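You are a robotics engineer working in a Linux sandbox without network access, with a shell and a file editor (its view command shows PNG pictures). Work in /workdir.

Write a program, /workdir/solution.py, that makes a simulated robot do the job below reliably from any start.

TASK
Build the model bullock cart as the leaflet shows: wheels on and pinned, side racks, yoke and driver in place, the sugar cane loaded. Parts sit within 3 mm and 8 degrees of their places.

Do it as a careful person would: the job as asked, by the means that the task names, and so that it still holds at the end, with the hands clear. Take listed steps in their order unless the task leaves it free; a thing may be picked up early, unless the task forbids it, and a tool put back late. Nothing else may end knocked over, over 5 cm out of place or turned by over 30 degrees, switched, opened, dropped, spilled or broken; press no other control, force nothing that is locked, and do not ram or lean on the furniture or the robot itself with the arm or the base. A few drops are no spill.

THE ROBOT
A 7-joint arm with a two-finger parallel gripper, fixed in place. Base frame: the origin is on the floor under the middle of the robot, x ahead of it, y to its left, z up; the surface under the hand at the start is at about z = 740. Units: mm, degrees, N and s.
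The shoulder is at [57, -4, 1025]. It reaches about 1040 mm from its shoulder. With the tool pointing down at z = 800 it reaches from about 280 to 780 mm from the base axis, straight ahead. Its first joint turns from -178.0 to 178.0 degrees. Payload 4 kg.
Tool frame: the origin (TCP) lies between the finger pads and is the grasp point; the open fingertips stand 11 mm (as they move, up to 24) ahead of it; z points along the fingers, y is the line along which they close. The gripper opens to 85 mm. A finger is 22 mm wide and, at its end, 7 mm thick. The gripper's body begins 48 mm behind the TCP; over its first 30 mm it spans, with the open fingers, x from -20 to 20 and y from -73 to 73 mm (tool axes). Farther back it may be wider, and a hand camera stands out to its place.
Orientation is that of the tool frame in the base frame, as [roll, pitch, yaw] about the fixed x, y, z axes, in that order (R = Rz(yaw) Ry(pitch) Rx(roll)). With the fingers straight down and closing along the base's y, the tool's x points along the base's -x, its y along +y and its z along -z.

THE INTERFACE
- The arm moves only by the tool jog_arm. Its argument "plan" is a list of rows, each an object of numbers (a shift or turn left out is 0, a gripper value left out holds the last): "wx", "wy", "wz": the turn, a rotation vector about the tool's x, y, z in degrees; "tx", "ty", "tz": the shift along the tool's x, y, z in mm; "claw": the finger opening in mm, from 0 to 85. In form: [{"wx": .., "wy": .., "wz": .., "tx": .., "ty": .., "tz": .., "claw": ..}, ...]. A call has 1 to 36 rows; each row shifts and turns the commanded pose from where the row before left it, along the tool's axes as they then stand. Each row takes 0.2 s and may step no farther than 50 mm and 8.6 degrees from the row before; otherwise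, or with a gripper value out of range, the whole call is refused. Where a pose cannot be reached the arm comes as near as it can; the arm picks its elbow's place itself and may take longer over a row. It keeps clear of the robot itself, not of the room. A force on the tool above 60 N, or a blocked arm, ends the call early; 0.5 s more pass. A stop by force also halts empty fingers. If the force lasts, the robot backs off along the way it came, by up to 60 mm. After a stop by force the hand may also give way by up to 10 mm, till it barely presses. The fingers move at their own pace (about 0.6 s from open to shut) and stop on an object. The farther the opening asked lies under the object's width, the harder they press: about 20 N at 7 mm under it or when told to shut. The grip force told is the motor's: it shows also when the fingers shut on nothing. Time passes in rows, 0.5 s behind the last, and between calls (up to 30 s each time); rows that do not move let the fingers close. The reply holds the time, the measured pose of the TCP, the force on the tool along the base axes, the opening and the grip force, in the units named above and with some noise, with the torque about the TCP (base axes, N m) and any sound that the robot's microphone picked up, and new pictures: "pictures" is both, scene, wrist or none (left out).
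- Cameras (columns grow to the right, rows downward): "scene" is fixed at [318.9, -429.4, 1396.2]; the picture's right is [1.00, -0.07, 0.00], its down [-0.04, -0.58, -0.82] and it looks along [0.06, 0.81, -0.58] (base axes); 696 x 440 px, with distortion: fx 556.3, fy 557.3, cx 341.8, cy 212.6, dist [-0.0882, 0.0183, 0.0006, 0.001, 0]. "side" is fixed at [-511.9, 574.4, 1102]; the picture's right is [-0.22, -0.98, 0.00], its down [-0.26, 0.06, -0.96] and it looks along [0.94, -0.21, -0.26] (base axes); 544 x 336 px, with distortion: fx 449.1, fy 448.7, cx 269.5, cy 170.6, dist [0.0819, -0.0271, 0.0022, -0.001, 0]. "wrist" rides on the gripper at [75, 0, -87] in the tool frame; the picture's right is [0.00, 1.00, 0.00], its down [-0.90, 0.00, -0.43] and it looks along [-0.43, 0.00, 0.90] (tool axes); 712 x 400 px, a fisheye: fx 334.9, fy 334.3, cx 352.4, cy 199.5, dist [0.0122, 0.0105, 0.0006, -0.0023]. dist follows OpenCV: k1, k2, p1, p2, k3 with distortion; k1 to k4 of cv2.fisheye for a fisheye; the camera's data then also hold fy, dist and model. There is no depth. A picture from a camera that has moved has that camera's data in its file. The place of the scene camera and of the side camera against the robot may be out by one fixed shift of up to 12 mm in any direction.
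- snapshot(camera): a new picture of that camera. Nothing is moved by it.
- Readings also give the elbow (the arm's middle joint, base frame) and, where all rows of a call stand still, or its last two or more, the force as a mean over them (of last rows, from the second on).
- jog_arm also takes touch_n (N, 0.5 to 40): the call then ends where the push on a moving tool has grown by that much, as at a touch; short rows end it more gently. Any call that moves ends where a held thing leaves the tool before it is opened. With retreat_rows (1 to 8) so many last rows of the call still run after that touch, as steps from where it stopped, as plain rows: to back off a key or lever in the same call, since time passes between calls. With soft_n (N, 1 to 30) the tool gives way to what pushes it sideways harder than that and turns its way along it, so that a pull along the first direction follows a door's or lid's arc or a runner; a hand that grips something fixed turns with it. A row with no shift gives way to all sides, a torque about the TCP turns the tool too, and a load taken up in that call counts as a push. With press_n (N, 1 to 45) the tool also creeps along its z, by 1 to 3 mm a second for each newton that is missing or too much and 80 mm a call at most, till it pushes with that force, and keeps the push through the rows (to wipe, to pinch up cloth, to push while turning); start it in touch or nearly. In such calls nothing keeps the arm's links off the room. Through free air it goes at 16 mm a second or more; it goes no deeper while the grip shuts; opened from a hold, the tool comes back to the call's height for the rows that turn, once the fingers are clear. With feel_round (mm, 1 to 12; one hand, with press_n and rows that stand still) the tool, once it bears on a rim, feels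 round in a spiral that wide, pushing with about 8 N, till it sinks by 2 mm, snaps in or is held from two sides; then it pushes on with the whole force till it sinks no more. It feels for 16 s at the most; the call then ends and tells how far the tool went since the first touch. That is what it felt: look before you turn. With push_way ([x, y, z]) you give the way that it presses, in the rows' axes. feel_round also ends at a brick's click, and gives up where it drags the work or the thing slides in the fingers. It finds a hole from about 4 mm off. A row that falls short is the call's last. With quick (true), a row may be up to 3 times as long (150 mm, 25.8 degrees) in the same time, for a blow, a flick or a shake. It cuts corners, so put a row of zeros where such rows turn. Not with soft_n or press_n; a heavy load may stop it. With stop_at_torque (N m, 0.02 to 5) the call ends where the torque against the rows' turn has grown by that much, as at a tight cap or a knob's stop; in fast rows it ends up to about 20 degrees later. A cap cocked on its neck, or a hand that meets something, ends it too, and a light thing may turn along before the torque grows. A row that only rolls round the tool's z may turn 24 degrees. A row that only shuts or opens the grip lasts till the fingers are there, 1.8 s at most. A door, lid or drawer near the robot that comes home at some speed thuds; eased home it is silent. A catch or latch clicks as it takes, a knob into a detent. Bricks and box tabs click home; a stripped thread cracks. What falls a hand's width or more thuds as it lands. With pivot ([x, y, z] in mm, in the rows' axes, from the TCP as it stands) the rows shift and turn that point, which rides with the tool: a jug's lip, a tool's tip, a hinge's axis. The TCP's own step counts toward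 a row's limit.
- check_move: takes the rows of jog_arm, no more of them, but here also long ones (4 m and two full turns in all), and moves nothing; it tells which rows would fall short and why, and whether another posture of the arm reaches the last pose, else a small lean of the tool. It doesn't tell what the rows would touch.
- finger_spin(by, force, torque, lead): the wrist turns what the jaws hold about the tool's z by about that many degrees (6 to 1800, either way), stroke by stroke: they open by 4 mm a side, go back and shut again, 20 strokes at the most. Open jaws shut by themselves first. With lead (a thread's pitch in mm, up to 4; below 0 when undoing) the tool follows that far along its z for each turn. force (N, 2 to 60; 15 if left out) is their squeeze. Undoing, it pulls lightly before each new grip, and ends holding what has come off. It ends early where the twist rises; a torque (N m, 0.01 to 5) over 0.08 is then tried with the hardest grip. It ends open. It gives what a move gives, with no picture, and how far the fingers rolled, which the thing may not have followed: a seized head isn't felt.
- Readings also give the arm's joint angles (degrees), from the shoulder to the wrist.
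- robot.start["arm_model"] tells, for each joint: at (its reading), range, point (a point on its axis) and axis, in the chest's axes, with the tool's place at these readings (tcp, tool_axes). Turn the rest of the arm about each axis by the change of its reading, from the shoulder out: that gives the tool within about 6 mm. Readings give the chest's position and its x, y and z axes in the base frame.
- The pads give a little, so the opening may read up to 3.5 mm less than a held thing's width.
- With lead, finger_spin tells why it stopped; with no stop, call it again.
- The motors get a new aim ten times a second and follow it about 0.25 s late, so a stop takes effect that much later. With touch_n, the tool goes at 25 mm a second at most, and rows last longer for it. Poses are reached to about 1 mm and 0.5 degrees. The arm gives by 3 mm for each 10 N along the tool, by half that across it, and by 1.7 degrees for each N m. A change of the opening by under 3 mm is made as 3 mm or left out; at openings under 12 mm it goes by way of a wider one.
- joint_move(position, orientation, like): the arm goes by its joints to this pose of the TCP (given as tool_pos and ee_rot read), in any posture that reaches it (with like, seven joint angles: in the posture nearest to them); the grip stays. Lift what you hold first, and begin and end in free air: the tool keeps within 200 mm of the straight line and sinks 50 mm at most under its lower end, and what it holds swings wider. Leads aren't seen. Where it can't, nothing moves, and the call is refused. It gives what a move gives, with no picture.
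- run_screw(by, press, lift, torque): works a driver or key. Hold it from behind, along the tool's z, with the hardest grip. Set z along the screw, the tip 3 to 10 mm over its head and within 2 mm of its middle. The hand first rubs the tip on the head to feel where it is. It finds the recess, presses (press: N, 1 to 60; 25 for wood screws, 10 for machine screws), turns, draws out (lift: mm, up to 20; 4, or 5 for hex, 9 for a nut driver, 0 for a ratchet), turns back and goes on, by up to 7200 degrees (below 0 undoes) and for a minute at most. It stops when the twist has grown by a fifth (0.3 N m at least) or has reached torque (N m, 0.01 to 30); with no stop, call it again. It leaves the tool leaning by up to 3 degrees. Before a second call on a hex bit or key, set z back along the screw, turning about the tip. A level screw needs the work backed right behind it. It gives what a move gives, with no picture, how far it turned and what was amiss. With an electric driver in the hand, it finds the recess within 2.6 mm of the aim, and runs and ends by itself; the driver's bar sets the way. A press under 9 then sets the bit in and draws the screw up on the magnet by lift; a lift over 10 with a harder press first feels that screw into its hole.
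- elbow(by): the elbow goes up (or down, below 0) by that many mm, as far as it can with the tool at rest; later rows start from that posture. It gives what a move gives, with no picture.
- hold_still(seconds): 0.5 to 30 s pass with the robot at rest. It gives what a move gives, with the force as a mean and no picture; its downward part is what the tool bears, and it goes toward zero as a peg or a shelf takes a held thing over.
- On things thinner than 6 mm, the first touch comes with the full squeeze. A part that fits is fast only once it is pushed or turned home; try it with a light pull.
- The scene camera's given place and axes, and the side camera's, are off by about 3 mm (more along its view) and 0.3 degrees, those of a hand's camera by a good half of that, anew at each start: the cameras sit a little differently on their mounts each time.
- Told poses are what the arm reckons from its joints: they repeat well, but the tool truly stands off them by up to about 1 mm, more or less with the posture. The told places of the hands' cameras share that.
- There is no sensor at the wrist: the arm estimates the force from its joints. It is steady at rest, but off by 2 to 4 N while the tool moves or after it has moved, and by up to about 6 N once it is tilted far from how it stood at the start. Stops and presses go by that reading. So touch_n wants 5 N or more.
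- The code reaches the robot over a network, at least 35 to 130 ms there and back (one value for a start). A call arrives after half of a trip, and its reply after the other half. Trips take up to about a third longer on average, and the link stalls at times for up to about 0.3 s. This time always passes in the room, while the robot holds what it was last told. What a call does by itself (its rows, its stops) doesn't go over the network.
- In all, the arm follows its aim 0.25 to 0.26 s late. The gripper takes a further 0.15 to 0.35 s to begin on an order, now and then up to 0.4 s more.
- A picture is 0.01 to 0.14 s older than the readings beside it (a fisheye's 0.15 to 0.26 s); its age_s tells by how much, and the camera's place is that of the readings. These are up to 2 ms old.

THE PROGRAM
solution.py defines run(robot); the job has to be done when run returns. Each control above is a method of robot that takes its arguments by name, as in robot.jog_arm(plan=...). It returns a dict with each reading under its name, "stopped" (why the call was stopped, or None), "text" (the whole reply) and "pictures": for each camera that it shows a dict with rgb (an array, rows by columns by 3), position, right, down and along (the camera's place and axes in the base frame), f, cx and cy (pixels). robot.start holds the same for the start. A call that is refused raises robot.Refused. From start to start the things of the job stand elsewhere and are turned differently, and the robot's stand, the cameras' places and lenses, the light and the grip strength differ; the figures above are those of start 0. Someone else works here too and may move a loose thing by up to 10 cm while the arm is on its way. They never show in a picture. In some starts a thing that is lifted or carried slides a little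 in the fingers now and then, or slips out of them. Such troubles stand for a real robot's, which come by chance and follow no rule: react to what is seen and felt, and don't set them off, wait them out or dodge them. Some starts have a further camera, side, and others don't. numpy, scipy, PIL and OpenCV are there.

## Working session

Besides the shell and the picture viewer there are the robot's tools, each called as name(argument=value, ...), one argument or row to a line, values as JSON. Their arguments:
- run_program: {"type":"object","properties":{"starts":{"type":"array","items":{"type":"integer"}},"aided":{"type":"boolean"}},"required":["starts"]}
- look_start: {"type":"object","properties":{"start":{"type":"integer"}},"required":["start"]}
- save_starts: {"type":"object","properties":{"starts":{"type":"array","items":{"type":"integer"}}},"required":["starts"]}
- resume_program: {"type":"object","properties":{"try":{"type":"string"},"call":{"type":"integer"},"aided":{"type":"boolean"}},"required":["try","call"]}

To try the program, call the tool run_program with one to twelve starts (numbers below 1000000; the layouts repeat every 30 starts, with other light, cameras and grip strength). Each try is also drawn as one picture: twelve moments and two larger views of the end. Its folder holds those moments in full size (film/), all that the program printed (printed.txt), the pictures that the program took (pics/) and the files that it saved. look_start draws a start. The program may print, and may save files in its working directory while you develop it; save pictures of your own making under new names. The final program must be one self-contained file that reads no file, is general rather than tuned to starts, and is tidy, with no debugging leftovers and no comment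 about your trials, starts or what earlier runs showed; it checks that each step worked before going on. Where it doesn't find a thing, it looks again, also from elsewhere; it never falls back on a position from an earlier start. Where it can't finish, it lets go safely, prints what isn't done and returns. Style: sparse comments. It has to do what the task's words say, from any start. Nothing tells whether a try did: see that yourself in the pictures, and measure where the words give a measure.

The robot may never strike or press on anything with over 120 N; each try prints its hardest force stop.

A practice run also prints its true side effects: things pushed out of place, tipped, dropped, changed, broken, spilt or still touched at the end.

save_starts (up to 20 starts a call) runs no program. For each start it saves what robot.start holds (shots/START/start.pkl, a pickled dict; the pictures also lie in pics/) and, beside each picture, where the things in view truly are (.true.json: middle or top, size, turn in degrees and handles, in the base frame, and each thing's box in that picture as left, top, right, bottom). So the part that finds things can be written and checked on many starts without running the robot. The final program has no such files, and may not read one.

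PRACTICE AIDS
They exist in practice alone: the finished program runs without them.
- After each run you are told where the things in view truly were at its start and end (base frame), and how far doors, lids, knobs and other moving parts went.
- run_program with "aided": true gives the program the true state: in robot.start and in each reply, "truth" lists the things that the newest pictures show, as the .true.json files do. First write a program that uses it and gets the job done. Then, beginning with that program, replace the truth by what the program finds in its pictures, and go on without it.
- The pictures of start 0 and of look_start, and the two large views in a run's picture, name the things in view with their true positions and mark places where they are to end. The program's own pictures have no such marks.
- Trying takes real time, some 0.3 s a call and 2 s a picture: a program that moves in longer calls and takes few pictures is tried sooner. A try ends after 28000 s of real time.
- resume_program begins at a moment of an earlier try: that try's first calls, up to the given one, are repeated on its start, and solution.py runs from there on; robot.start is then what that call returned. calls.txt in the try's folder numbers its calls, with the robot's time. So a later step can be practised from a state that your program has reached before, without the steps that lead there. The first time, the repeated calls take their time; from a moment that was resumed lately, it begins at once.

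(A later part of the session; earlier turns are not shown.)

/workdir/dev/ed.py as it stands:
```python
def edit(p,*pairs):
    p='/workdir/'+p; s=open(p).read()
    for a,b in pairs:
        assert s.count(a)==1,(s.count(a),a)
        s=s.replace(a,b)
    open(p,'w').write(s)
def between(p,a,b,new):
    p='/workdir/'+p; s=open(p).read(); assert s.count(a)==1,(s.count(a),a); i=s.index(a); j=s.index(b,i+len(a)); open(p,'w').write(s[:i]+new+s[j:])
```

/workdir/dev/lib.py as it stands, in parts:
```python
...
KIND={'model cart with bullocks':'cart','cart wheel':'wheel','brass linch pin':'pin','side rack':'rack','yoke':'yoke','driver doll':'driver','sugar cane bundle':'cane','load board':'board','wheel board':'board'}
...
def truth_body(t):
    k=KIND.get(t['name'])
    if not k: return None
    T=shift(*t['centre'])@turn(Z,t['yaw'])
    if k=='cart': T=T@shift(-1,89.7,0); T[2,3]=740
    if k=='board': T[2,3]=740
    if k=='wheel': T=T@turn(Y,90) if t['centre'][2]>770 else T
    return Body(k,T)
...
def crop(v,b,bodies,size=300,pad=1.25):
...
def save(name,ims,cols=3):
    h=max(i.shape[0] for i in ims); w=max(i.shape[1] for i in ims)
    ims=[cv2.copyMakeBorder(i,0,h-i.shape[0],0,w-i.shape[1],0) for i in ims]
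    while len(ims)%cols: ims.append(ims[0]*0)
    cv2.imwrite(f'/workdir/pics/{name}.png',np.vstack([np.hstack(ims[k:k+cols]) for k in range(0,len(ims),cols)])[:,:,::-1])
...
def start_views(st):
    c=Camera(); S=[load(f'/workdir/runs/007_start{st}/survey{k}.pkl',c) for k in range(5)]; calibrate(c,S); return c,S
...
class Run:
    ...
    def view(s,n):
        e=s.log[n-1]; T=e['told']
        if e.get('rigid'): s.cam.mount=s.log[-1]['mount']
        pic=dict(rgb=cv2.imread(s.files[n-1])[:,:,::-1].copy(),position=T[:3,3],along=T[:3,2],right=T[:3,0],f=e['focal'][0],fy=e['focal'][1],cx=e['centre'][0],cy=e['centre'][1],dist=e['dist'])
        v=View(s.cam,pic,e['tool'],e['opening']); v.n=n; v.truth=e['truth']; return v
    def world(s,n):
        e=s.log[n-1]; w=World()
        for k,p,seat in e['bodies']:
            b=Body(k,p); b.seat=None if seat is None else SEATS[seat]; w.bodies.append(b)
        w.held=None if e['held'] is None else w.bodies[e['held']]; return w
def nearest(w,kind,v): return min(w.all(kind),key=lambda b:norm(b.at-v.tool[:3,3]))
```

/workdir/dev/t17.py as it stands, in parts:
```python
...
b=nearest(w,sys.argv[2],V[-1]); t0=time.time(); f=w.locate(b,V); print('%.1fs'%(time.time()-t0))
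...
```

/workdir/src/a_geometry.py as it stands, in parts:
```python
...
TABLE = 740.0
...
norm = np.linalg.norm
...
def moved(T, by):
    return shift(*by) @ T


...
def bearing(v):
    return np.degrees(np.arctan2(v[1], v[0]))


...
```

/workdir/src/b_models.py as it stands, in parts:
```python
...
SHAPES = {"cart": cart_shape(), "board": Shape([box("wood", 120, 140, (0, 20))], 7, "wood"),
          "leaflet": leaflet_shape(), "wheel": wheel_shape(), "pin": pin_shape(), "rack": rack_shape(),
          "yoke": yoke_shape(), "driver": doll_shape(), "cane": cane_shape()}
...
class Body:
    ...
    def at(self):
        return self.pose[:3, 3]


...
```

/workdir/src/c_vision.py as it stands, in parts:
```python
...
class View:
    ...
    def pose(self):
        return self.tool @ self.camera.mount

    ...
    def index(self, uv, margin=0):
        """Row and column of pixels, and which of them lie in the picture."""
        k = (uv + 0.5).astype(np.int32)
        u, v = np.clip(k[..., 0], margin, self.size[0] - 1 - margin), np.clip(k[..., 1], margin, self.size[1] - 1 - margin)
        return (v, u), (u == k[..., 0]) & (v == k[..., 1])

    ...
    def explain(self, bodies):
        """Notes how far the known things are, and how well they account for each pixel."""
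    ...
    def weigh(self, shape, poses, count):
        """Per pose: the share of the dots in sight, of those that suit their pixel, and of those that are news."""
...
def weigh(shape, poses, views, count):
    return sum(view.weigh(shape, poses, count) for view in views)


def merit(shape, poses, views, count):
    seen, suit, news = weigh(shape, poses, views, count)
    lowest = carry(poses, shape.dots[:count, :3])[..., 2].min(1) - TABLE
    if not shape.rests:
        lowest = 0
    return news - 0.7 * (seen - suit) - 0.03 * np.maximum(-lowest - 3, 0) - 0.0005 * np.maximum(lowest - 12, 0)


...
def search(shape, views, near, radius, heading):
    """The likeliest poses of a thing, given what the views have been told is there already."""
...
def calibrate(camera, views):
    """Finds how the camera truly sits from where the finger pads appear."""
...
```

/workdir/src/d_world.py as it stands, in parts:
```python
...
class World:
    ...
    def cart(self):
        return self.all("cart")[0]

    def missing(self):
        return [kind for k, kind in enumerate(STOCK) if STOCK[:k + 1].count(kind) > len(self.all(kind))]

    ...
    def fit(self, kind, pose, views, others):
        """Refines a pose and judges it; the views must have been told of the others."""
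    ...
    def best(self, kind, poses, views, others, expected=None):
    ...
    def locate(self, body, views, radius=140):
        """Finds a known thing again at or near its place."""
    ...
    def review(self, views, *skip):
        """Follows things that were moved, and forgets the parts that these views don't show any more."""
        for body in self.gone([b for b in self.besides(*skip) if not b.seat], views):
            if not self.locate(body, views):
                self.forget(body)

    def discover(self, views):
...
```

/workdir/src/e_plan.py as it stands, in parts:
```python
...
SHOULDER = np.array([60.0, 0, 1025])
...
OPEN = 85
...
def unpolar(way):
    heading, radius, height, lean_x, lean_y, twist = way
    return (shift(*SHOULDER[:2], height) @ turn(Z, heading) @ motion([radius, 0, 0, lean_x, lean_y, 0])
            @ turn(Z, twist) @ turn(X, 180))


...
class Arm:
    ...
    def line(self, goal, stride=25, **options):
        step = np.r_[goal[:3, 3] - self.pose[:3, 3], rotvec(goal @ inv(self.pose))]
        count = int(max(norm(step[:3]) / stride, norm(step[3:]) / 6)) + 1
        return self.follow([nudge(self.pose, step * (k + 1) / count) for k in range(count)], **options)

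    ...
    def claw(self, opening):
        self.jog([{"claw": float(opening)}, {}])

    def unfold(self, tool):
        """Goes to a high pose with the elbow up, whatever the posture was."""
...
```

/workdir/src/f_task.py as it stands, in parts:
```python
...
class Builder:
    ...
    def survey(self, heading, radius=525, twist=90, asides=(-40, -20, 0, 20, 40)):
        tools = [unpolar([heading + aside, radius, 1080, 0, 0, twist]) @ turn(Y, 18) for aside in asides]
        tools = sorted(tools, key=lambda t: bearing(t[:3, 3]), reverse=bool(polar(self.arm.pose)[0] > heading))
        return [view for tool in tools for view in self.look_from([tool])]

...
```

View /workdir/pics/m.png

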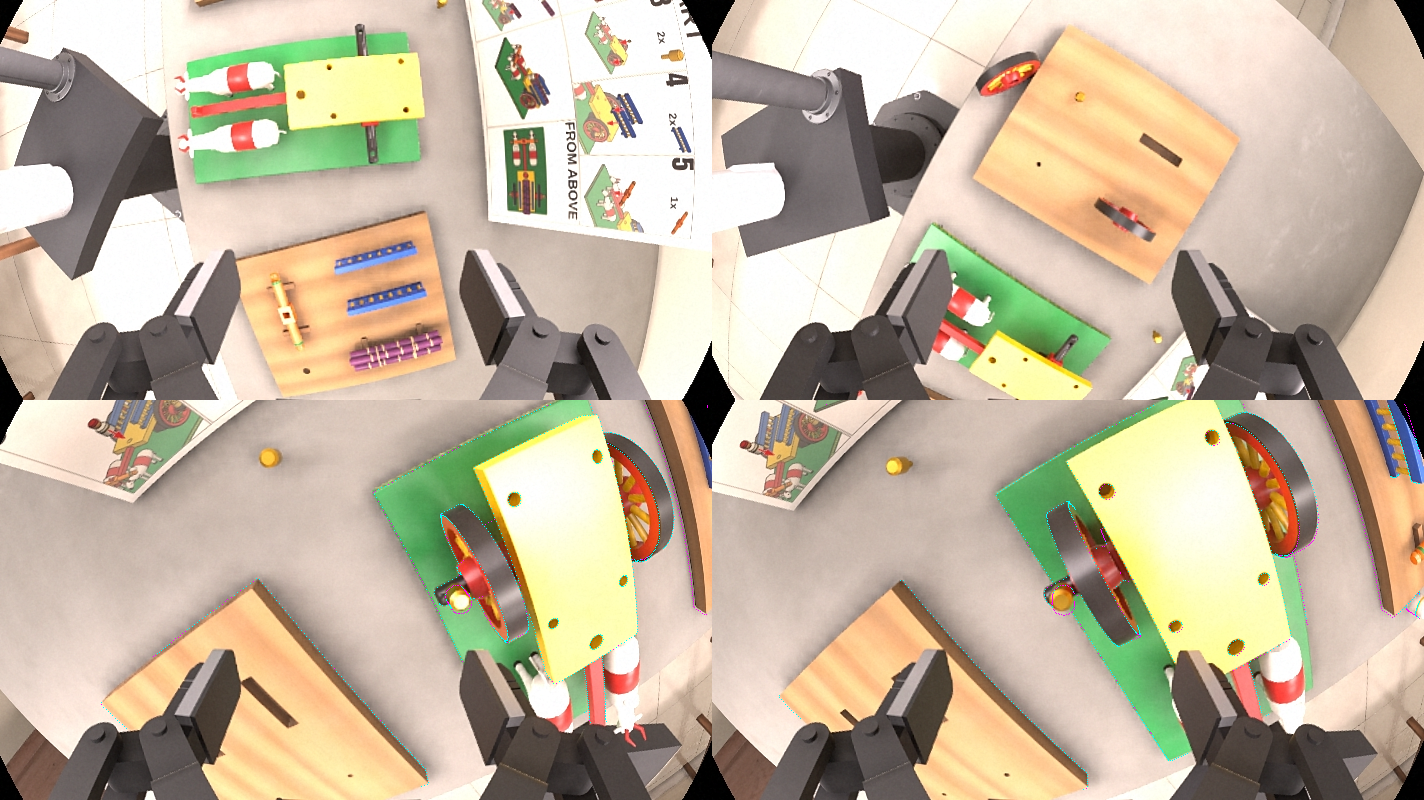

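```bash
cd /workdir; cat dev/t17.py dev/t19.py; cat > /tmp/a.py <<'E'
exec(open('/workdir/dev/lib.py').read())
LEVEL=2
r=Run('012_start0'); w=r.world(11); V=[r.view(n) for n in range(1,6)]
w.bodies=[b for b in w.bodies if b.kind!='pin']
for v in V: v.explain(w.bodies)
t=[t for v in V for t in v.truth if t['name']=='yoke'][0]; b=truth_body(t); print(t)
print(w.fit('yoke',b.pose,V,w.bodies)[1:], merit(b.shape,b.pose[None],V,1200))
for v in V: print(v.weigh(b.shape,b.pose[None],1200).T)
for k in range(3):
    P=search(SHAPES['yoke'],V,w.cart.at,700,0); print([p[:3,3].round() for p in P], merit(b.shape,np.array(P),V,1200).round(2).tolist())
    w.best('yoke',P,V,w.bodies)
ims=[crop(v,b,w.bodies+[b],330,1.5) for v in V[:3]]
w=r.world(82); V=[r.view(82),r.view(83)]; p=nearest(w,'pin',V[0]); ims+=[crop(v,p,w.bodies,330,2) for v in V]; w.locate(p,V)
save('m',ims,3)
E
python /tmp/a.py
```

```text
exec(open('/workdir/dev/lib.py').read())
r=Run(sys.argv[1]); ns=list(map(int,sys.argv[3:])); V=[r.view(n) for n in ns]; w=r.world(ns[-1]); LEVEL=2
b=nearest(w,sys.argv[2],V[-1]); t0=time.time(); f=w.locate(b,V); print('%.1fs'%(time.time()-t0))
save('m',[crop(v,b,w.bodies,330,2.0) for v in V],len(V))
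exec(open('/workdir/dev/lib.py').read())
r=Run(sys.argv[1]); V=[r.view(n) for n in range(1,6)]; r.cam.mount=r.log[5]['mount']; w=World(); t0=time.time(); w.discover(V); print(w.missing(),time.time()-t0)
{'name': 'yoke', 'centre': [511.0, 127.0, 774.0], 'size': [120.0, 18.0, 13.0], 'yaw': -38.0, 'tilt': 0, 'foot_top_z': [768.0, 781.0]}
(np.float32(0.63420486), np.float32(0.5717908), np.float32(0.25076774), 0.8880609649387051) [-0.]
[[0.3 0.1 0.1]]
[[0.3 0.1 0. ]]
[[0.1 0.1 0. ]]
[[0. 0. 0.]]
[[0. 0. 0.]]
[array([ 470., -195.,  749.]), array([ 470., -187.,  750.]), array([ 477., -194.,  746.]), array([ 468., -194.,  749.]), array([496., 146., 762.]), array([ 435., -152.,  777.]), array([ 471., -206.,  753.]), array([497., 152., 772.])] [0.17, 0.18, 0.18, 0.18, 0.04, 0.13, 0.13, 0.05]
yoke [([469.3, -190.7, 743.1], 2, 0.29, 0.58, 0.58, 0.54, 0.83), ([465.6, -191.7, 745.1], 89, 0.29, 0.62, 0.62, 0.53, 0.73), ([466.4, -187.5, 748.4], 74, 0.29, 0.65, 0.65, 0.48, 0.7), ([466.5, -191.9, 744.5], 2, 0.29, 0.6, 0.6, 0.5, 0.82), ([431.8, -150.3, 773.9], 11, 0.3, 0.55, 0.55, 0.31, 0.07), ([273.9, 285.5, 821.2], 1, 0.56, 0.09, 0.02, 0.28, -0.3), ([466.1, -192.4, 743.1], 2, 0.3, 0.53, 0.53, 0.47, 0.68), ([466.9, -190.0, 745.2], 2, 0.3, 0.59, 0.59, 0.48, 0.8), ([431.7, -150.6, 771.9], 1, 0.3, 0.54, 0.53, 0.4, -0.02)]
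[array([ 470., -194.,  750.]), array([ 476., -188.,  750.]), array([ 475., -195.,  747.]), array([ 473., -197.,  748.]), array([ 449., -149.,  772.]), array([ 444., -168.,  767.]), array([497., 149., 763.]), array([496., 144., 756.])] [0.18, 0.19, 0.2, 0.18, 0.16, 0.16, 0.04, 0.05]
yoke [([466.5, -191.6, 744.5], 91, 0.31, 0.61, 0.61, 0.54, 0.75), ([471.5, -186.3, 745.3], 2, 0.32, 0.6, 0.6, 0.49, 0.81), ([466.8, -192.4, 744.5], 2, 0.29, 0.61, 0.61, 0.49, 0.83), ([465.6, -191.1, 745.8], 89, 0.29, 0.63, 0.63, 0.6, 0.83), ([445.6, -170.6, 762.5], 90, 0.29, 0.67, 0.67, 0.46, 0.43), ([273.9, 285.5, 821.2], 1, 0.56, 0.09, 0.02, 0.28, -0.3), ([466.7, -192.0, 743.0], 2, 0.31, 0.52, 0.52, 0.48, 0.68), ([466.3, -191.9, 743.8], 2, 0.3, 0.57, 0.57, 0.47, 0.74), ([447.7, -170.8, 759.1], 1, 0.29, 0.56, 0.56, 0.48, 0.48)]
[array([ 474., -200.,  746.]), array([ 474., -200.,  746.]), array([ 472., -193.,  748.]), array([ 467., -199.,  749.]), array([ 442., -115.,  787.]), array([ 436., -152.,  776.]), array([ 429., -132.,  786.]), array([387., -75., 822.])] [0.18, 0.18, 0.18, 0.18, 0.13, 0.14, 0.15, 0.14]
yoke [([468.1, -198.0, 742.9], 1, 0.28, 0.64, 0.64, 0.39, 0.76), ([468.1, -197.4, 743.0], 1, 0.28, 0.63, 0.63, 0.38, 0.74), ([463.6, -193.2, 745.8], 101, 0.31, 0.62, 0.62, 0.5, 0.67), ([466.4, -190.9, 745.1], 89, 0.29, 0.61, 0.61, 0.55, 0.74), ([427.8, -127.4, 783.1], 16, 0.29, 0.65, 0.63, 0.41, -0.08), ([273.9, 285.5, 821.2], 1, 0.56, 0.09, 0.02, 0.28, -0.3), ([464.6, -193.9, 743.3], 1, 0.31, 0.53, 0.53, 0.43, 0.65), ([466.9, -191.2, 743.4], 2, 0.3, 0.53, 0.53, 0.45, 0.66), ([428.6, -123.6, 782.4], 0, 0.28, 0.61, 0.56, 0.6, -0.09)]
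pin [([425.7, 596.3, 761.8], 180, 0.33, 0.91, 0.91, 0.86, 1.3), ([425.7, 596.2, 762.1], 180, 0.31, 0.94, 0.94, 0.86, 1.33), ([423.5, 605.3, 749.6], 90, 0.5, 0.7, 0.69, 0.48, 0.84), ([423.5, 605.3, 749.5], 90, 0.5, 0.7, 0.7, 0.47, 0.84), ([425.0, 588.8, 756.5], 90, 0.51, 0.63, 0.63, 0.38, 0.42), ([377.0, 475.9, 801.8], 2, 0.34, 0.73, 0.57, 0.88, 1.27), ([425.9, 595.6, 752.6], 1, 0.32, 0.96, 0.96, 0.99, 1.94), ([425.9, 595.6, 752.6], 1, 0.32, 0.96, 0.96, 1.0, 1.96), ([425.9, 595.9, 751.8], 1, 0.32, 0.96, 0.96, 0.99, 1.94), ([425.9, 595.9, 751.8], 1, 0.32, 0.96, 0.96, 0.99, 1.94), ([425.9, 595.6, 752.6], 1, 0.32, 0.96, 0.96, 0.99, 1.94), ([377.0, 475.9, 801.8], 2, 0.34, 0.73, 0.57, 0.88, 1.28)]
locate pin 82,83 [425.9 595.6 752.6] 0.32 0.96 0.96 1.00 err [-0.1 -0.4 -1.4] tilt 1/0
```

View /workdir/pics/m.png

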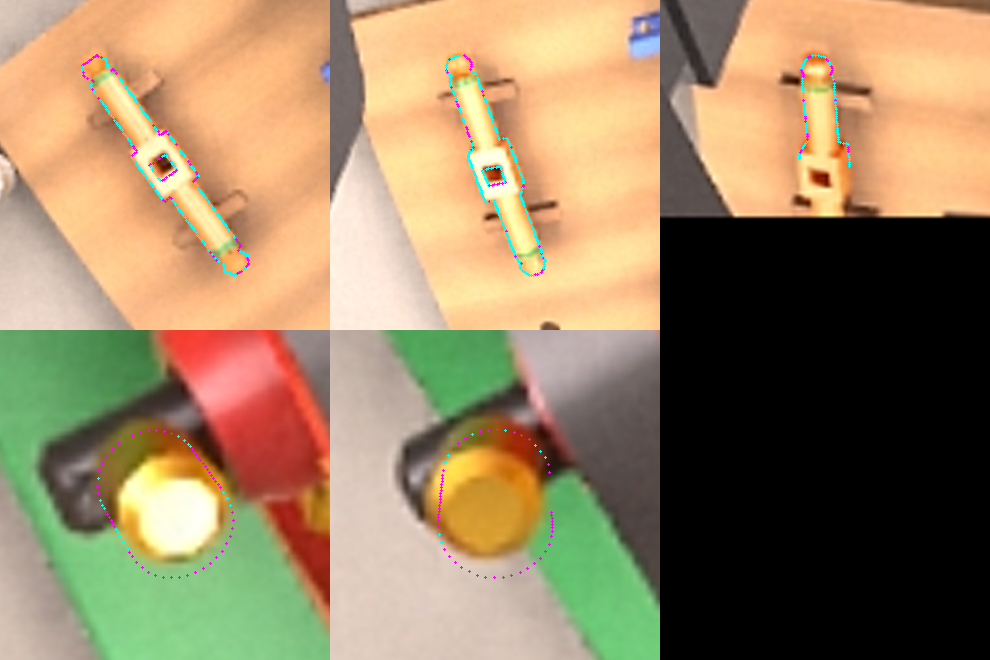

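```bash
cd /workdir; cat build.py; cat > dev/x_survey.py <<'E'
def run(robot):
    b=Builder(robot)
    scene = robot.start["pictures"]["scene"]
    eye, sight = np.array(scene["position"]), np.array(scene["along"])
    b.heading = bearing(eye + sight * (TABLE - eye[2]) / sight[2] - SHOULDER)
    b.arm.claw(OPEN)
    try: b.arm.unfold(unpolar([b.heading - 40, 450, 1100, 0, 0, 90]))
    except robot.Refused as e:
        print('refused',e); b.arm.line(moved(b.arm.pose, Z * max(1080 - b.arm.pose[2, 3], 0)))
    views=b.survey(b.heading); calibrate(b.camera, views)
    views+=b.survey(b.heading,490,-90)
    print(len(views))
E
python build.py dev/x_survey.py
```

```text
import glob,re,sys
src=''.join(open(f).read() for f in sorted(glob.glob('/workdir/src/*.py')))
if 'final' in sys.argv: src=''.join(l for l in src.splitlines(True) if not re.match(r'\s*dbg\w*\(',l))
else: src+='\n'+open('/workdir/dev/hooks.py').read()+''.join('\n'+open(f).read() for f in sys.argv[1:])
open('/workdir/solution.py','w').write(src); compile(src,'s','exec'); print(len(src.splitlines()),'lines')
1853 lines
```

run_program(
  starts=[61,64,66,67,68,69,71,72,73,75,78,80],
  aided=true,
)

```text
start 61: the program ran to its end; ended at 36 s after 22 calls; force stops 0; side effects: none; picture: runs/013_start61/film.png
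truly, at the start (base frame, mm): model cart with bullocks middle [411.0, 376.0, 786.0], turned -48.0 degrees; cart wheel middle [230.0, 647.0, 788.0], turned -45.0 degrees; brass linch pin middle [141.0, 559.0, 760.0], turned -45.0 degrees; cart wheel middle [325.0, 491.0, 782.0], turned 139.0 degrees; brass linch pin middle [225.0, 372.0, 754.0], turned -24.0 degrees; side rack middle [631.0, 256.0, 773.0], turned -46.0 degrees; side rack middle [673.0, 213.0, 773.0], turned -46.0 degrees; yoke middle [569.0, 127.0, 774.0], turned -46.0 degrees; driver doll middle [536.0, 322.0, 770.0], turned -146.0 degrees; sugar cane bundle middle [728.0, 148.0, 780.0], turned -46.0 degrees; load board middle [647.0, 153.0, 754.0], turned -46.0 degrees
truly, at the end (base frame, mm): model cart with bullocks middle [411.0, 376.0, 786.0], turned -48.0 degrees; cart wheel middle [230.0, 647.0, 788.0], turned -45.0 degrees; brass linch pin middle [141.0, 559.0, 760.0], turned -45.0 degrees; cart wheel middle [325.0, 491.0, 782.0], turned 139.0 degrees; brass linch pin middle [225.0, 372.0, 754.0], turned -24.0 degrees; side rack middle [631.0, 256.0, 773.0], turned -46.0 degrees; side rack middle [673.0, 213.0, 773.0], turned -46.0 degrees; yoke middle [569.0, 127.0, 774.0], turned -46.0 degrees; driver doll middle [536.0, 322.0, 770.0], turned -146.0 degrees; sugar cane bundle middle [728.0, 148.0, 780.0], turned -46.0 degrees; load board middle [647.0, 153.0, 754.0], turned -46.0 degrees
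10

start 64: the program ran to its end; ended at 36 s after 22 calls; force stops 0; side effects: none; picture: runs/013_start64/film.png
truly, at the start (base frame, mm): model cart with bullocks middle [466.0, 413.0, 786.0], turned -45.0 degrees; cart wheel middle [412.0, 648.0, 782.0], turned -126.0 degrees; brass linch pin middle [180.0, 569.0, 760.0], turned -53.0 degrees; cart wheel middle [340.0, 563.0, 788.0], turned -53.0 degrees; brass linch pin middle [151.0, 450.0, 746.0], turned 127.0 degrees; side rack middle [658.0, 305.0, 773.0], turned -57.0 degrees; side rack middle [691.0, 255.0, 773.0], turned -57.0 degrees; yoke middle [573.0, 189.0, 774.0], turned -57.0 degrees; driver doll middle [800.0, 424.0, 751.0], turned -4.0 degrees; sugar cane bundle middle [734.0, 182.0, 780.0], turned -57.0 degrees; wheel board middle [264.0, 581.0, 750.0], turned -53.0 degrees
truly, at the end (base frame, mm): model cart with bullocks middle [466.0, 413.0, 786.0], turned -45.0 degrees; cart wheel middle [412.0, 648.0, 782.0], turned -126.0 degrees; cart wheel middle [340.0, 563.0, 788.0], turned -53.0 degrees; brass linch pin middle [151.0, 450.0, 746.0], turned 127.0 degrees; side rack middle [658.0, 305.0, 773.0], turned -57.0 degrees; side rack middle [691.0, 255.0, 773.0], turned -57.0 degrees; yoke middle [573.0, 189.0, 774.0], turned -57.0 degrees; driver doll middle [800.0, 424.0, 751.0], turned -4.0 degrees; sugar cane bundle middle [734.0, 182.0, 780.0], turned -57.0 degrees; load board middle [655.0, 201.0, 754.0], turned -57.0 degrees
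10

start 66: the program ran to its end; ended at 41 s after 22 calls; force stops 0; side effects: none; picture: runs/013_start66/film.png
truly, at the start (base frame, mm): model cart with bullocks middle [449.0, 411.0, 786.0], turned -52.0 degrees; cart wheel middle [258.0, 689.0, 788.0], turned -42.0 degrees; brass linch pin middle [174.0, 596.0, 760.0], turned -42.0 degrees; cart wheel middle [432.0, 585.0, 782.0], turned 136.0 degrees; brass linch pin middle [85.0, 548.0, 746.0], turned 136.0 degrees; side rack middle [646.0, 290.0, 773.0], turned -30.0 degrees; side rack middle [698.0, 260.0, 773.0], turned -30.0 degrees; yoke middle [622.0, 148.0, 774.0], turned -30.0 degrees; driver doll middle [509.0, 92.0, 751.0], turned 151.0 degrees; sugar cane bundle middle [769.0, 213.0, 780.0], turned -30.0 degrees
truly, at the end (base frame, mm): model cart with bullocks middle [449.0, 411.0, 786.0], turned -52.0 degrees; cart wheel middle [258.0, 689.0, 788.0], turned -42.0 degrees; brass linch pin middle [174.0, 596.0, 760.0], turned -42.0 degrees; cart wheel middle [432.0, 585.0, 782.0], turned 136.0 degrees; brass linch pin middle [85.0, 548.0, 746.0], turned 136.0 degrees; side rack middle [646.0, 290.0, 773.0], turned -30.0 degrees; side rack middle [698.0, 260.0, 773.0], turned -30.0 degrees; yoke middle [622.0, 148.0, 774.0], turned -30.0 degrees; driver doll middle [509.0, 92.0, 751.0], turned 151.0 degrees; sugar cane bundle middle [769.0, 213.0, 780.0], turned -30.0 degrees; load board middle [690.0, 195.0, 754.0], turned -30.0 degrees
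10

start 67: the program ran to its end; ended at 36 s after 22 calls; force stops 0; side effects: none; picture: runs/013_start67/film.png
truly, at the start (base frame, mm): model cart with bullocks middle [441.0, 428.0, 786.0], turned -45.0 degrees; cart wheel middle [197.0, 865.0, 782.0], turned 106.0 degrees; brass linch pin middle [141.0, 629.0, 760.0], turned -45.0 degrees; cart wheel middle [226.0, 466.0, 782.0], turned 150.0 degrees; brass linch pin middle [326.0, 556.0, 754.0], turned -78.0 degrees; side rack middle [602.0, 353.0, 773.0], turned -34.0 degrees; side rack middle [652.0, 319.0, 773.0], turned -34.0 degrees; yoke middle [568.0, 213.0, 774.0], turned -34.0 degrees; driver doll middle [704.0, 109.0, 770.0], turned 89.0 degrees; sugar cane bundle middle [719.0, 268.0, 780.0], turned -34.0 degrees; load board middle [639.0, 256.0, 754.0], turned -34.0 degrees
truly, at the end (base frame, mm): model cart with bullocks middle [441.0, 428.0, 786.0], turned -45.0 degrees; cart wheel middle [197.0, 865.0, 782.0], turned 106.0 degrees; brass linch pin middle [141.0, 629.0, 760.0], turned -45.0 degrees; cart wheel middle [226.0, 466.0, 782.0], turned 150.0 degrees; brass linch pin middle [326.0, 556.0, 754.0], turned -78.0 degrees; side rack middle [602.0, 353.0, 773.0], turned -34.0 degrees; side rack middle [652.0, 319.0, 773.0], turned -34.0 degrees; yoke middle [568.0, 213.0, 774.0], turned -34.0 degrees; driver doll middle [704.0, 109.0, 770.0], turned 89.0 degrees; sugar cane bundle middle [719.0, 268.0, 780.0], turned -34.0 degrees; load board middle [639.0, 256.0, 754.0], turned -34.0 degrees
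10

start 68: the program ran to its end; ended at 36 s after 22 calls; force stops 0; side effects: none; picture: runs/013_start68/film.png
truly, at the start (base frame, mm): model cart with bullocks middle [398.0, 408.0, 786.0], turned -39.0 degrees; cart wheel middle [195.0, 683.0, 788.0], turned -45.0 degrees; brass linch pin middle [106.0, 594.0, 760.0], turned -45.0 degrees; cart wheel middle [79.0, 474.0, 782.0], turned -103.0 degrees; brass linch pin middle [261.0, 474.0, 754.0], turned 98.0 degrees; side rack middle [552.0, 310.0, 773.0], turned -28.0 degrees; side rack middle [605.0, 282.0, 773.0], turned -28.0 degrees; yoke middle [533.0, 167.0, 774.0], turned -28.0 degrees; driver doll middle [835.0, 250.0, 752.0], turned -31.0 degrees; sugar cane bundle middle [678.0, 238.0, 780.0], turned -28.0 degrees; load board middle [599.0, 217.0, 754.0], turned -28.0 degrees; bullock cart leaflet middle [571.0, 655.0, 873.0], turned -45.0 degrees
truly, at the end (base frame, mm): model cart with bullocks middle [398.0, 408.0, 786.0], turned -39.0 degrees; cart wheel middle [195.0, 683.0, 788.0], turned -45.0 degrees; brass linch pin middle [106.0, 594.0, 760.0], turned -45.0 degrees; cart wheel middle [79.0, 474.0, 782.0], turned -103.0 degrees; brass linch pin middle [261.0, 474.0, 754.0], turned 98.0 degrees; side rack middle [552.0, 310.0, 773.0], turned -28.0 degrees; side rack middle [605.0, 282.0, 773.0], turned -28.0 degrees; yoke middle [533.0, 167.0, 774.0], turned -28.0 degrees; driver doll middle [835.0, 250.0, 752.0], turned -31.0 degrees; sugar cane bundle middle [678.0, 238.0, 780.0], turned -28.0 degrees; load board middle [599.0, 217.0, 754.0], turned -28.0 degrees
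10

start 69: the program ran to its end; ended at 39 s after 22 calls; force stops 0; side effects: none; picture: runs/013_start69/film.png
truly, at the start (base frame, mm): model cart with bullocks middle [362.0, 391.0, 786.0], turned -45.0 degrees; cart wheel middle [71.0, 825.0, 782.0], turned 156.0 degrees; brass linch pin middle [73.0, 535.0, 760.0], turned -47.0 degrees; cart wheel middle [233.0, 547.0, 788.0], turned -47.0 degrees; brass linch pin middle [182.0, 303.0, 754.0], turned -98.0 degrees; side rack middle [537.0, 283.0, 773.0], turned -45.0 degrees; side rack middle [580.0, 240.0, 773.0], turned -45.0 degrees; yoke middle [477.0, 152.0, 774.0], turned -45.0 degrees; driver doll middle [678.0, 97.0, 770.0], turned -100.0 degrees; sugar cane bundle middle [636.0, 177.0, 780.0], turned -45.0 degrees; wheel board middle [155.0, 557.0, 750.0], turned -47.0 degrees
truly, at the end (base frame, mm): model cart with bullocks middle [362.0, 391.0, 786.0], turned -45.0 degrees; cart wheel middle [71.0, 825.0, 782.0], turned 156.0 degrees; brass linch pin middle [73.0, 535.0, 760.0], turned -47.0 degrees; cart wheel middle [233.0, 547.0, 788.0], turned -47.0 degrees; brass linch pin middle [182.0, 303.0, 754.0], turned -98.0 degrees; side rack middle [537.0, 283.0, 773.0], turned -45.0 degrees; side rack middle [580.0, 240.0, 773.0], turned -45.0 degrees; yoke middle [477.0, 152.0, 774.0], turned -45.0 degrees; driver doll middle [678.0, 97.0, 770.0], turned -100.0 degrees; sugar cane bundle middle [636.0, 177.0, 780.0], turned -45.0 degrees; load board middle [555.0, 180.0, 754.0], turned -45.0 degrees
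10

start 71: the program ran to its end; ended at 38 s after 22 calls; force stops 0; side effects: none; picture: runs/013_start71/film.png
truly, at the start (base frame, mm): model cart with bullocks middle [393.0, 400.0, 786.0], turned -42.0 degrees; cart wheel middle [317.0, 525.0, 782.0], turned 101.0 degrees; brass linch pin middle [106.0, 594.0, 760.0], turned -45.0 degrees; cart wheel middle [80.0, 497.0, 782.0], turned 22.0 degrees; brass linch pin middle [176.0, 395.0, 754.0], turned 85.0 degrees; side rack middle [600.0, 339.0, 773.0], turned -45.0 degrees; side rack middle [642.0, 297.0, 773.0], turned -45.0 degrees; yoke middle [539.0, 209.0, 774.0], turned -45.0 degrees; driver doll middle [501.0, 92.0, 751.0], turned -36.0 degrees; sugar cane bundle middle [698.0, 233.0, 780.0], turned -45.0 degrees; wheel board middle [187.0, 619.0, 750.0], turned -45.0 degrees
truly, at the end (base frame, mm): model cart with bullocks middle [393.0, 400.0, 786.0], turned -42.0 degrees; cart wheel middle [317.0, 525.0, 782.0], turned 101.0 degrees; brass linch pin middle [106.0, 594.0, 760.0], turned -45.0 degrees; cart wheel middle [80.0, 497.0, 782.0], turned 22.0 degrees; brass linch pin middle [176.0, 395.0, 754.0], turned 85.0 degrees; side rack middle [600.0, 339.0, 773.0], turned -45.0 degrees; side rack middle [642.0, 297.0, 773.0], turned -45.0 degrees; yoke middle [539.0, 209.0, 774.0], turned -45.0 degrees; driver doll middle [501.0, 92.0, 751.0], turned -36.0 degrees; sugar cane bundle middle [698.0, 233.0, 780.0], turned -45.0 degrees; load board middle [617.0, 237.0, 754.0], turned -45.0 degrees
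10

start 72: the program ran to its end; ended at 38 s after 22 calls; force stops 0; side effects: none; picture: runs/013_start72/film.png
truly, at the start (base frame, mm): model cart with bullocks middle [469.0, 429.0, 786.0], turned -41.0 degrees; cart wheel middle [231.0, 670.0, 788.0], turned -38.0 degrees; brass linch pin middle [154.0, 571.0, 760.0], turned -38.0 degrees; cart wheel middle [399.0, 862.0, 782.0], turned -141.0 degrees; brass linch pin middle [451.0, 661.0, 754.0], turned -102.0 degrees; side rack middle [648.0, 316.0, 773.0], turned -47.0 degrees; side rack middle [688.0, 272.0, 773.0], turned -47.0 degrees; yoke middle [582.0, 188.0, 774.0], turned -47.0 degrees; driver doll middle [518.0, 291.0, 770.0], turned -100.0 degrees; sugar cane bundle middle [742.0, 206.0, 780.0], turned -47.0 degrees; wheel board middle [231.0, 605.0, 750.0], turned -38.0 degrees
truly, at the end (base frame, mm): model cart with bullocks middle [469.0, 429.0, 786.0], turned -41.0 degrees; cart wheel middle [231.0, 670.0, 788.0], turned -38.0 degrees; brass linch pin middle [154.0, 571.0, 760.0], turned -38.0 degrees; cart wheel middle [399.0, 862.0, 782.0], turned -141.0 degrees; brass linch pin middle [451.0, 661.0, 754.0], turned -102.0 degrees; side rack middle [648.0, 316.0, 773.0], turned -47.0 degrees; side rack middle [688.0, 272.0, 773.0], turned -47.0 degrees; yoke middle [582.0, 188.0, 774.0], turned -47.0 degrees; driver doll middle [518.0, 291.0, 770.0], turned -100.0 degrees; sugar cane bundle middle [742.0, 206.0, 780.0], turned -47.0 degrees; load board middle [661.0, 213.0, 754.0], turned -47.0 degrees
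10

start 73: the program ran to its end; ended at 40 s after 22 calls; force stops 0; side effects: none; picture: runs/013_start73/film.png
truly, at the start (base frame, mm): model cart with bullocks middle [474.0, 393.0, 786.0], turned -50.0 degrees; cart wheel middle [169.0, 824.0, 782.0], turned 151.0 degrees; brass linch pin middle [177.0, 594.0, 760.0], turned -45.0 degrees; cart wheel middle [231.0, 436.0, 782.0], turned -133.0 degrees; brass linch pin middle [344.0, 446.0, 754.0], turned 152.0 degrees; side rack middle [671.0, 317.0, 773.0], turned -43.0 degrees; side rack middle [715.0, 276.0, 773.0], turned -43.0 degrees; yoke middle [616.0, 185.0, 774.0], turned -43.0 degrees; driver doll middle [482.0, 148.0, 770.0], turned -40.0 degrees; sugar cane bundle middle [774.0, 215.0, 780.0], turned -43.0 degrees; wheel board middle [258.0, 619.0, 750.0], turned -45.0 degrees
truly, at the end (base frame, mm): model cart with bullocks middle [474.0, 393.0, 786.0], turned -50.0 degrees; cart wheel middle [169.0, 824.0, 782.0], turned 151.0 degrees; brass linch pin middle [177.0, 594.0, 760.0], turned -45.0 degrees; cart wheel middle [231.0, 436.0, 782.0], turned -133.0 degrees; brass linch pin middle [344.0, 446.0, 754.0], turned 152.0 degrees; side rack middle [671.0, 317.0, 773.0], turned -43.0 degrees; side rack middle [715.0, 276.0, 773.0], turned -43.0 degrees; yoke middle [616.0, 185.0, 774.0], turned -43.0 degrees; driver doll middle [482.0, 148.0, 770.0], turned -40.0 degrees; sugar cane bundle middle [774.0, 215.0, 780.0], turned -43.0 degrees; load board middle [693.0, 216.0, 754.0], turned -43.0 degrees
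10

start 75: the program ran to its end; ended at 40 s after 22 calls; force stops 0; side effects: none; picture: runs/013_start75/film.png
truly, at the start (base frame, mm): model cart with bullocks middle [448.0, 289.0, 786.0], turned -55.0 degrees; cart wheel middle [230.0, 577.0, 788.0], turned -45.0 degrees; brass linch pin middle [141.0, 488.0, 760.0], turned -45.0 degrees; cart wheel middle [409.0, 464.0, 752.0], turned 39.0 degrees; brass linch pin middle [260.0, 331.0, 754.0], turned -102.0 degrees; side rack middle [608.0, 212.0, 773.0], turned -45.0 degrees; side rack middle [651.0, 170.0, 773.0], turned -45.0 degrees; yoke middle [548.0, 81.0, 774.0], turned -45.0 degrees; driver doll middle [693.0, -50.0, 770.0], turned 13.0 degrees; sugar cane bundle middle [707.0, 106.0, 780.0], turned -45.0 degrees; load board middle [626.0, 110.0, 754.0], turned -45.0 degrees
truly, at the end (base frame, mm): model cart with bullocks middle [448.0, 289.0, 786.0], turned -55.0 degrees; cart wheel middle [230.0, 577.0, 788.0], turned -45.0 degrees; brass linch pin middle [141.0, 488.0, 760.0], turned -45.0 degrees; cart wheel middle [409.0, 464.0, 752.0], turned 39.0 degrees; brass linch pin middle [260.0, 331.0, 754.0], turned -102.0 degrees; side rack middle [608.0, 212.0, 773.0], turned -45.0 degrees; side rack middle [651.0, 170.0, 773.0], turned -45.0 degrees; yoke middle [548.0, 81.0, 774.0], turned -45.0 degrees; driver doll middle [693.0, -50.0, 770.0], turned 13.0 degrees; sugar cane bundle middle [707.0, 106.0, 780.0], turned -45.0 degrees; load board middle [626.0, 110.0, 754.0], turned -45.0 degrees
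10

start 78: the program ran to its end; ended at 38 s after 22 calls; force stops 0; side effects: none; picture: runs/013_start78/film.png
truly, at the start (base frame, mm): model cart with bullocks middle [390.0, 400.0, 786.0], turned -39.0 degrees; cart wheel middle [11.0, 713.0, 782.0], turned -69.0 degrees; brass linch pin middle [106.0, 594.0, 760.0], turned -45.0 degrees; cart wheel middle [266.0, 612.0, 788.0], turned -45.0 degrees; brass linch pin middle [361.0, 700.0, 754.0], turned 128.0 degrees; side rack middle [587.0, 320.0, 773.0], turned -50.0 degrees; side rack middle [626.0, 274.0, 773.0], turned -50.0 degrees; yoke middle [516.0, 194.0, 774.0], turned -50.0 degrees; driver doll middle [607.0, 21.0, 752.0], turned -139.0 degrees; sugar cane bundle middle [677.0, 206.0, 780.0], turned -50.0 degrees; wheel board middle [187.0, 619.0, 750.0], turned -45.0 degrees
truly, at the end (base frame, mm): model cart with bullocks middle [390.0, 400.0, 786.0], turned -39.0 degrees; cart wheel middle [11.0, 713.0, 782.0], turned -69.0 degrees; cart wheel middle [266.0, 612.0, 788.0], turned -45.0 degrees; side rack middle [587.0, 320.0, 773.0], turned -50.0 degrees; side rack middle [626.0, 274.0, 773.0], turned -50.0 degrees; yoke middle [516.0, 194.0, 774.0], turned -50.0 degrees; driver doll middle [607.0, 21.0, 752.0], turned -139.0 degrees; sugar cane bundle middle [677.0, 206.0, 780.0], turned -50.0 degrees; load board middle [596.0, 216.0, 754.0], turned -50.0 degrees
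10

start 80: the program ran to its end; ended at 36 s after 22 calls; force stops 0; side effects: none; picture: runs/013_start80/film.png
truly, at the start (base frame, mm): model cart with bullocks middle [467.0, 271.0, 786.0], turned -53.0 degrees; cart wheel middle [469.0, 467.0, 782.0], turned -45.0 degrees; brass linch pin middle [177.0, 453.0, 760.0], turned -45.0 degrees; cart wheel middle [203.0, 275.0, 782.0], turned 72.0 degrees; brass linch pin middle [435.0, 667.0, 754.0], turned 125.0 degrees; side rack middle [656.0, 164.0, 773.0], turned -50.0 degrees; side rack middle [694.0, 118.0, 773.0], turned -50.0 degrees; yoke middle [585.0, 39.0, 774.0], turned -50.0 degrees; driver doll middle [547.0, 157.0, 751.0], turned -153.0 degrees; sugar cane bundle middle [745.0, 50.0, 780.0], turned -50.0 degrees; wheel board middle [258.0, 477.0, 750.0], turned -45.0 degrees; bullock cart leaflet middle [659.0, 527.0, 873.0], turned -37.0 degrees; load board middle [664.0, 61.0, 754.0], turned -50.0 degrees
truly, at the end (base frame, mm): model cart with bullocks middle [467.0, 271.0, 786.0], turned -53.0 degrees; cart wheel middle [469.0, 467.0, 782.0], turned -45.0 degrees; brass linch pin middle [177.0, 453.0, 760.0], turned -45.0 degrees; cart wheel middle [203.0, 275.0, 782.0], turned 72.0 degrees; brass linch pin middle [435.0, 667.0, 754.0], turned 125.0 degrees; side rack middle [656.0, 164.0, 773.0], turned -50.0 degrees; side rack middle [694.0, 118.0, 773.0], turned -50.0 degrees; yoke middle [585.0, 39.0, 774.0], turned -50.0 degrees; driver doll middle [547.0, 157.0, 751.0], turned -153.0 degrees; sugar cane bundle middle [745.0, 50.0, 780.0], turned -50.0 degrees; load board middle [664.0, 61.0, 754.0], turned -50.0 degrees
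10
```

```bash
cd /workdir; cat > dev/t31.py <<'E'
exec(open('/workdir/dev/lib.py').read())
from multiprocessing import Pool
LEVEL=0
def views_of(name):
    if name.startswith('007'):
        return start_views(int(name.split('start')[1]))[1],[]
    r=Run(name); V=[r.view(n) for n in range(1,6)]
    return V,([r.view(n) for n in range(6,11)] if name.startswith('013') else [])
def one(name):
    cv2.setNumThreads(1); t0=time.process_time(); V,V2=views_of(name); w=World(); w.discover(V); m1=w.missing()
    if m1 and V2: w.review(V2); w.discover(V2)
    T=[t for v in V+V2 for t in v.truth]; bad=[]
    for b in w.bodies:
        ts=[t for t in T if KIND.get(t['name'])==b.kind]
        if b.kind=='leaflet' or (b.kind=='board' and len({t['name'] for t in ts})<2): continue
        p=b.at+(b.pose[:3,:3]@[1,-89.7,46] if b.kind=='cart' else Z*11 if b.kind=='board' else 0)
        d=min([norm(t['centre']-p) for t in ts],default=999)
        if d>6: bad.append((b.kind,b.at.round().tolist(),round(d)))
    return '%s %.0fs grey %.0f miss1 %s miss2 %s BAD %s'%(name,time.process_time()-t0,np.median(V[2].rgb),m1,w.missing() if V2 else '-',bad)
names=sys.argv[1:] or sorted(d.split('/')[-1] for d in glob.glob('/workdir/runs/*') if d.split('/')[-1][:3] in('007','008','010','012','013'))
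with Pool(2) as p:
    for s in p.imap(one,names): print(s,flush=True)
E
export OMP_NUM_THREADS=1; time python dev/t31.py
cat > /tmp/a.py <<'E'
exec(open('/workdir/dev/lib.py').read())
save('m',[cv2.resize(Run(d.split('/')[-1]).view(2).rgb.astype(np.uint8),None,fx=.5,fy=.5,interpolation=cv2.INTER_AREA) for d in sorted(glob.glob('/workdir/runs/013*'))],4)
E
python /tmp/a.py
```

```text
Still running in the background as job /tmp/bash_jobs.1000/46b9382585c3 (pid 4731).
```

View /workdir/pics/m.png

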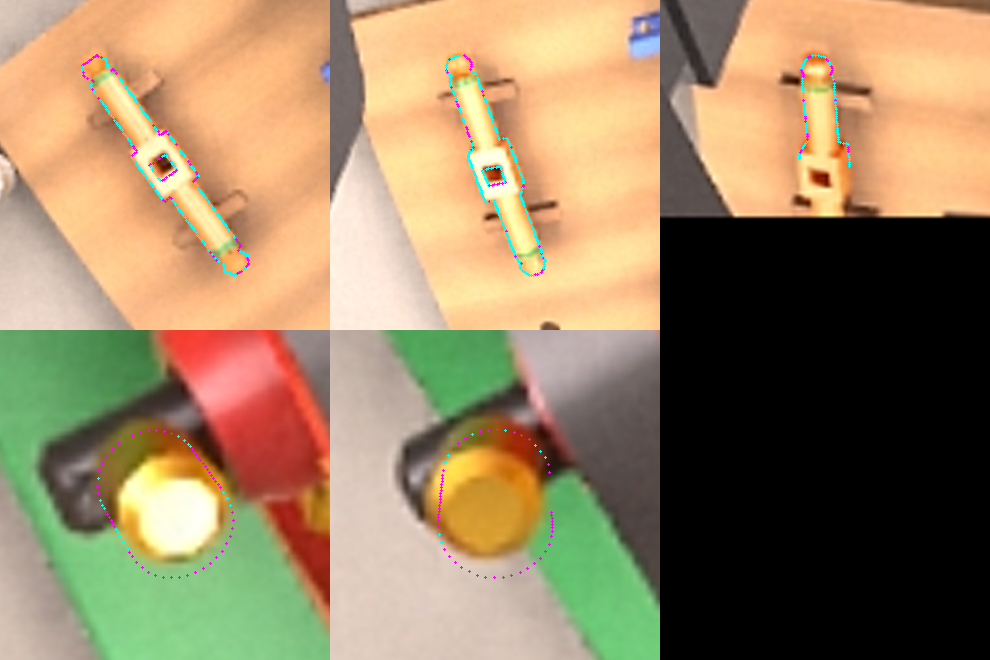

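```bash
cat /tmp/bash_jobs.1000/46b9382585c3/stdout /tmp/bash_jobs.1000/46b9382585c3/stderr; top -bn1 | head -12
```

```text
top - 17:10:46 up  3:45,  0 users,  load average: 0.00, 0.02, 0.11
Tasks: 85 total, 1 running, 84 sleep, 0 d-sleep, 0 stopped, 0 zombie
%Cpu(s):  0.0 us,  2.3 sy,  0.0 ni, 93.0 id,  0.0 wa,  0.0 hi,  2.3 si,  2.3 st 
MiB Mem :   3984.7 total,   3645.8 free,    411.5 used,    103.0 buff/cache     
MiB Swap:      0.0 total,      0.0 free,      0.0 used.   3573.3 avail Mem 

  PID USER      PR  NI    VIRT    RES    SHR S  %CPU  %MEM     TIME+ COMMAND
  439 root      20   0   19968  14360   5556 S   4.9   0.4   1:06.45 python3.13
 2047 root      20   0       0      0      0 I   4.9   0.0   0:27.20 kdamond.0
    1 root      10 -10   65928  14084  10076 S   0.0   0.3   0:39.76 process_a+
    2 root      20   0       0      0      0 S   0.0   0.0   0:00.00 kthreadd
    3 root      20   0       0      0      0 S   0.0   0.0   0:00.00 pool_work+
```

```bash
cd /workdir; kill -- -$(cat /tmp/bash_jobs.1000/46b9382585c3/pid); python - <<'E'
exec(open('/workdir/dev/ed.py').read())
s=open('dev/t31.py').read(); s=s[:s.index('names=')]+'print(one(sys.argv[1]),flush=True)\n'; open('dev/t31.py','w').write(s.replace('from multiprocessing import Pool\n',''))
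E
cat > dev/reg.sh <<'E'
#!/bin/bash
cd /workdir; export OMP_NUM_THREADS=1 OPENBLAS_NUM_THREADS=1
ls runs | grep -E "^(007|008|010|012|013)" | xargs -P2 -n1 timeout 200 python dev/t31.py
E
chmod +x dev/reg.sh; timeout 60 python /tmp/a.py 2>&1 | tail -1
cat > /tmp/a.py <<'E'
exec(open('/workdir/dev/lib.py').read())
save('m',[cv2.resize(Run(d.split('/')[-1]).view(2).rgb.astype(np.uint8),None,fx=.5,fy=.5,interpolation=cv2.INTER_AREA) for d in sorted(glob.glob('/workdir/runs/013*'))],4)
E
python /tmp/a.py; time timeout 500 dev/reg.sh
```

```text
locate pin 82,83 [425.9 595.6 752.6] 0.32 0.96 0.96 1.00 err [-0.1 -0.4 -1.4] tilt 1/0
007_start10 28s grey 154 miss1 [] miss2 - BAD []
007_start12 29s grey 142 miss1 [] miss2 - BAD []
007_start2 26s grey 142 miss1 [] miss2 - BAD []
007_start15 37s grey 174 miss1 ['cane', 'wheel'] miss2 - BAD [('rack', [616.0, 215.0, 762.0], 14), ('pin', [140.0, 487.0, 754.0], 6)]
007_start21 28s grey 148 miss1 [] miss2 - BAD []
007_start28 28s grey 161 miss1 [] miss2 - BAD []
007_start4 27s grey 146 miss1 [] miss2 - BAD []
007_start6 30s grey 162 miss1 ['cane'] miss2 - BAD [('pin', [78.0, 544.0, 741.0], 9)]
008_start27 28s grey 167 miss1 [] miss2 - BAD []
010_start21 28s grey 132 miss1 [] miss2 - BAD []
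010_start3 33s grey 153 miss1 ['yoke'] miss2 - BAD [('board', [329.0, 578.0, 739.0], 30), ('cane', [856.0, 144.0, 772.0], 13), ('rack', [789.0, 200.0, 768.0], 7)]
012_start0 45s grey 188 miss1 ['board', 'yoke', 'pin', 'pin'] miss2 - BAD []
012_start21 28s grey 132 miss1 [] miss2 - BAD [('cane', [801.0, 118.0, 770.0], 14)]
013_start64 29s grey 171 miss1 [] miss2 [] BAD []
013_start61 57s grey 165 miss1 ['pin', 'pin'] miss2 ['pin', 'pin'] BAD [('board', [221.0, 612.0, 741.0], 29), ('yoke', [166.0, 448.0, 753.0], 516)]
013_start66 41s grey 182 miss1 ['driver'] miss2 ['driver'] BAD [('pin', [79.0, 543.0, 740.0], 9)]
013_start67 29s grey 148 miss1 [] miss2 [] BAD []
013_start68 29s grey 154 miss1 [] miss2 [] BAD []
013_start69 29s grey 139 miss1 [] miss2 [] BAD []
013_start71 27s grey 166 miss1 [] miss2 [] BAD []
013_start72 23s grey 137 miss1 [] miss2 [] BAD [('pin', [452.0, 666.0, 747.0], 9)]
013_start73 23s grey 145 miss1 [] miss2 [] BAD [('cane', [778.0, 218.0, 775.0], 7), ('pin', [175.0, 594.0, 754.0], 7)]
013_start75 24s grey 127 miss1 ['wheel'] miss2 [] BAD []
013_start78 28s grey 169 miss1 ['driver'] miss2 ['driver'] BAD []
013_start80 50s grey 183 miss1 ['yoke', 'pin', 'pin'] miss2 ['yoke', 'pin', 'pin'] BAD [('board', [257.0, 506.0, 740.0], 29)]
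real	7m5.118s
user	13m23.108s
sys	0m2.172s
```

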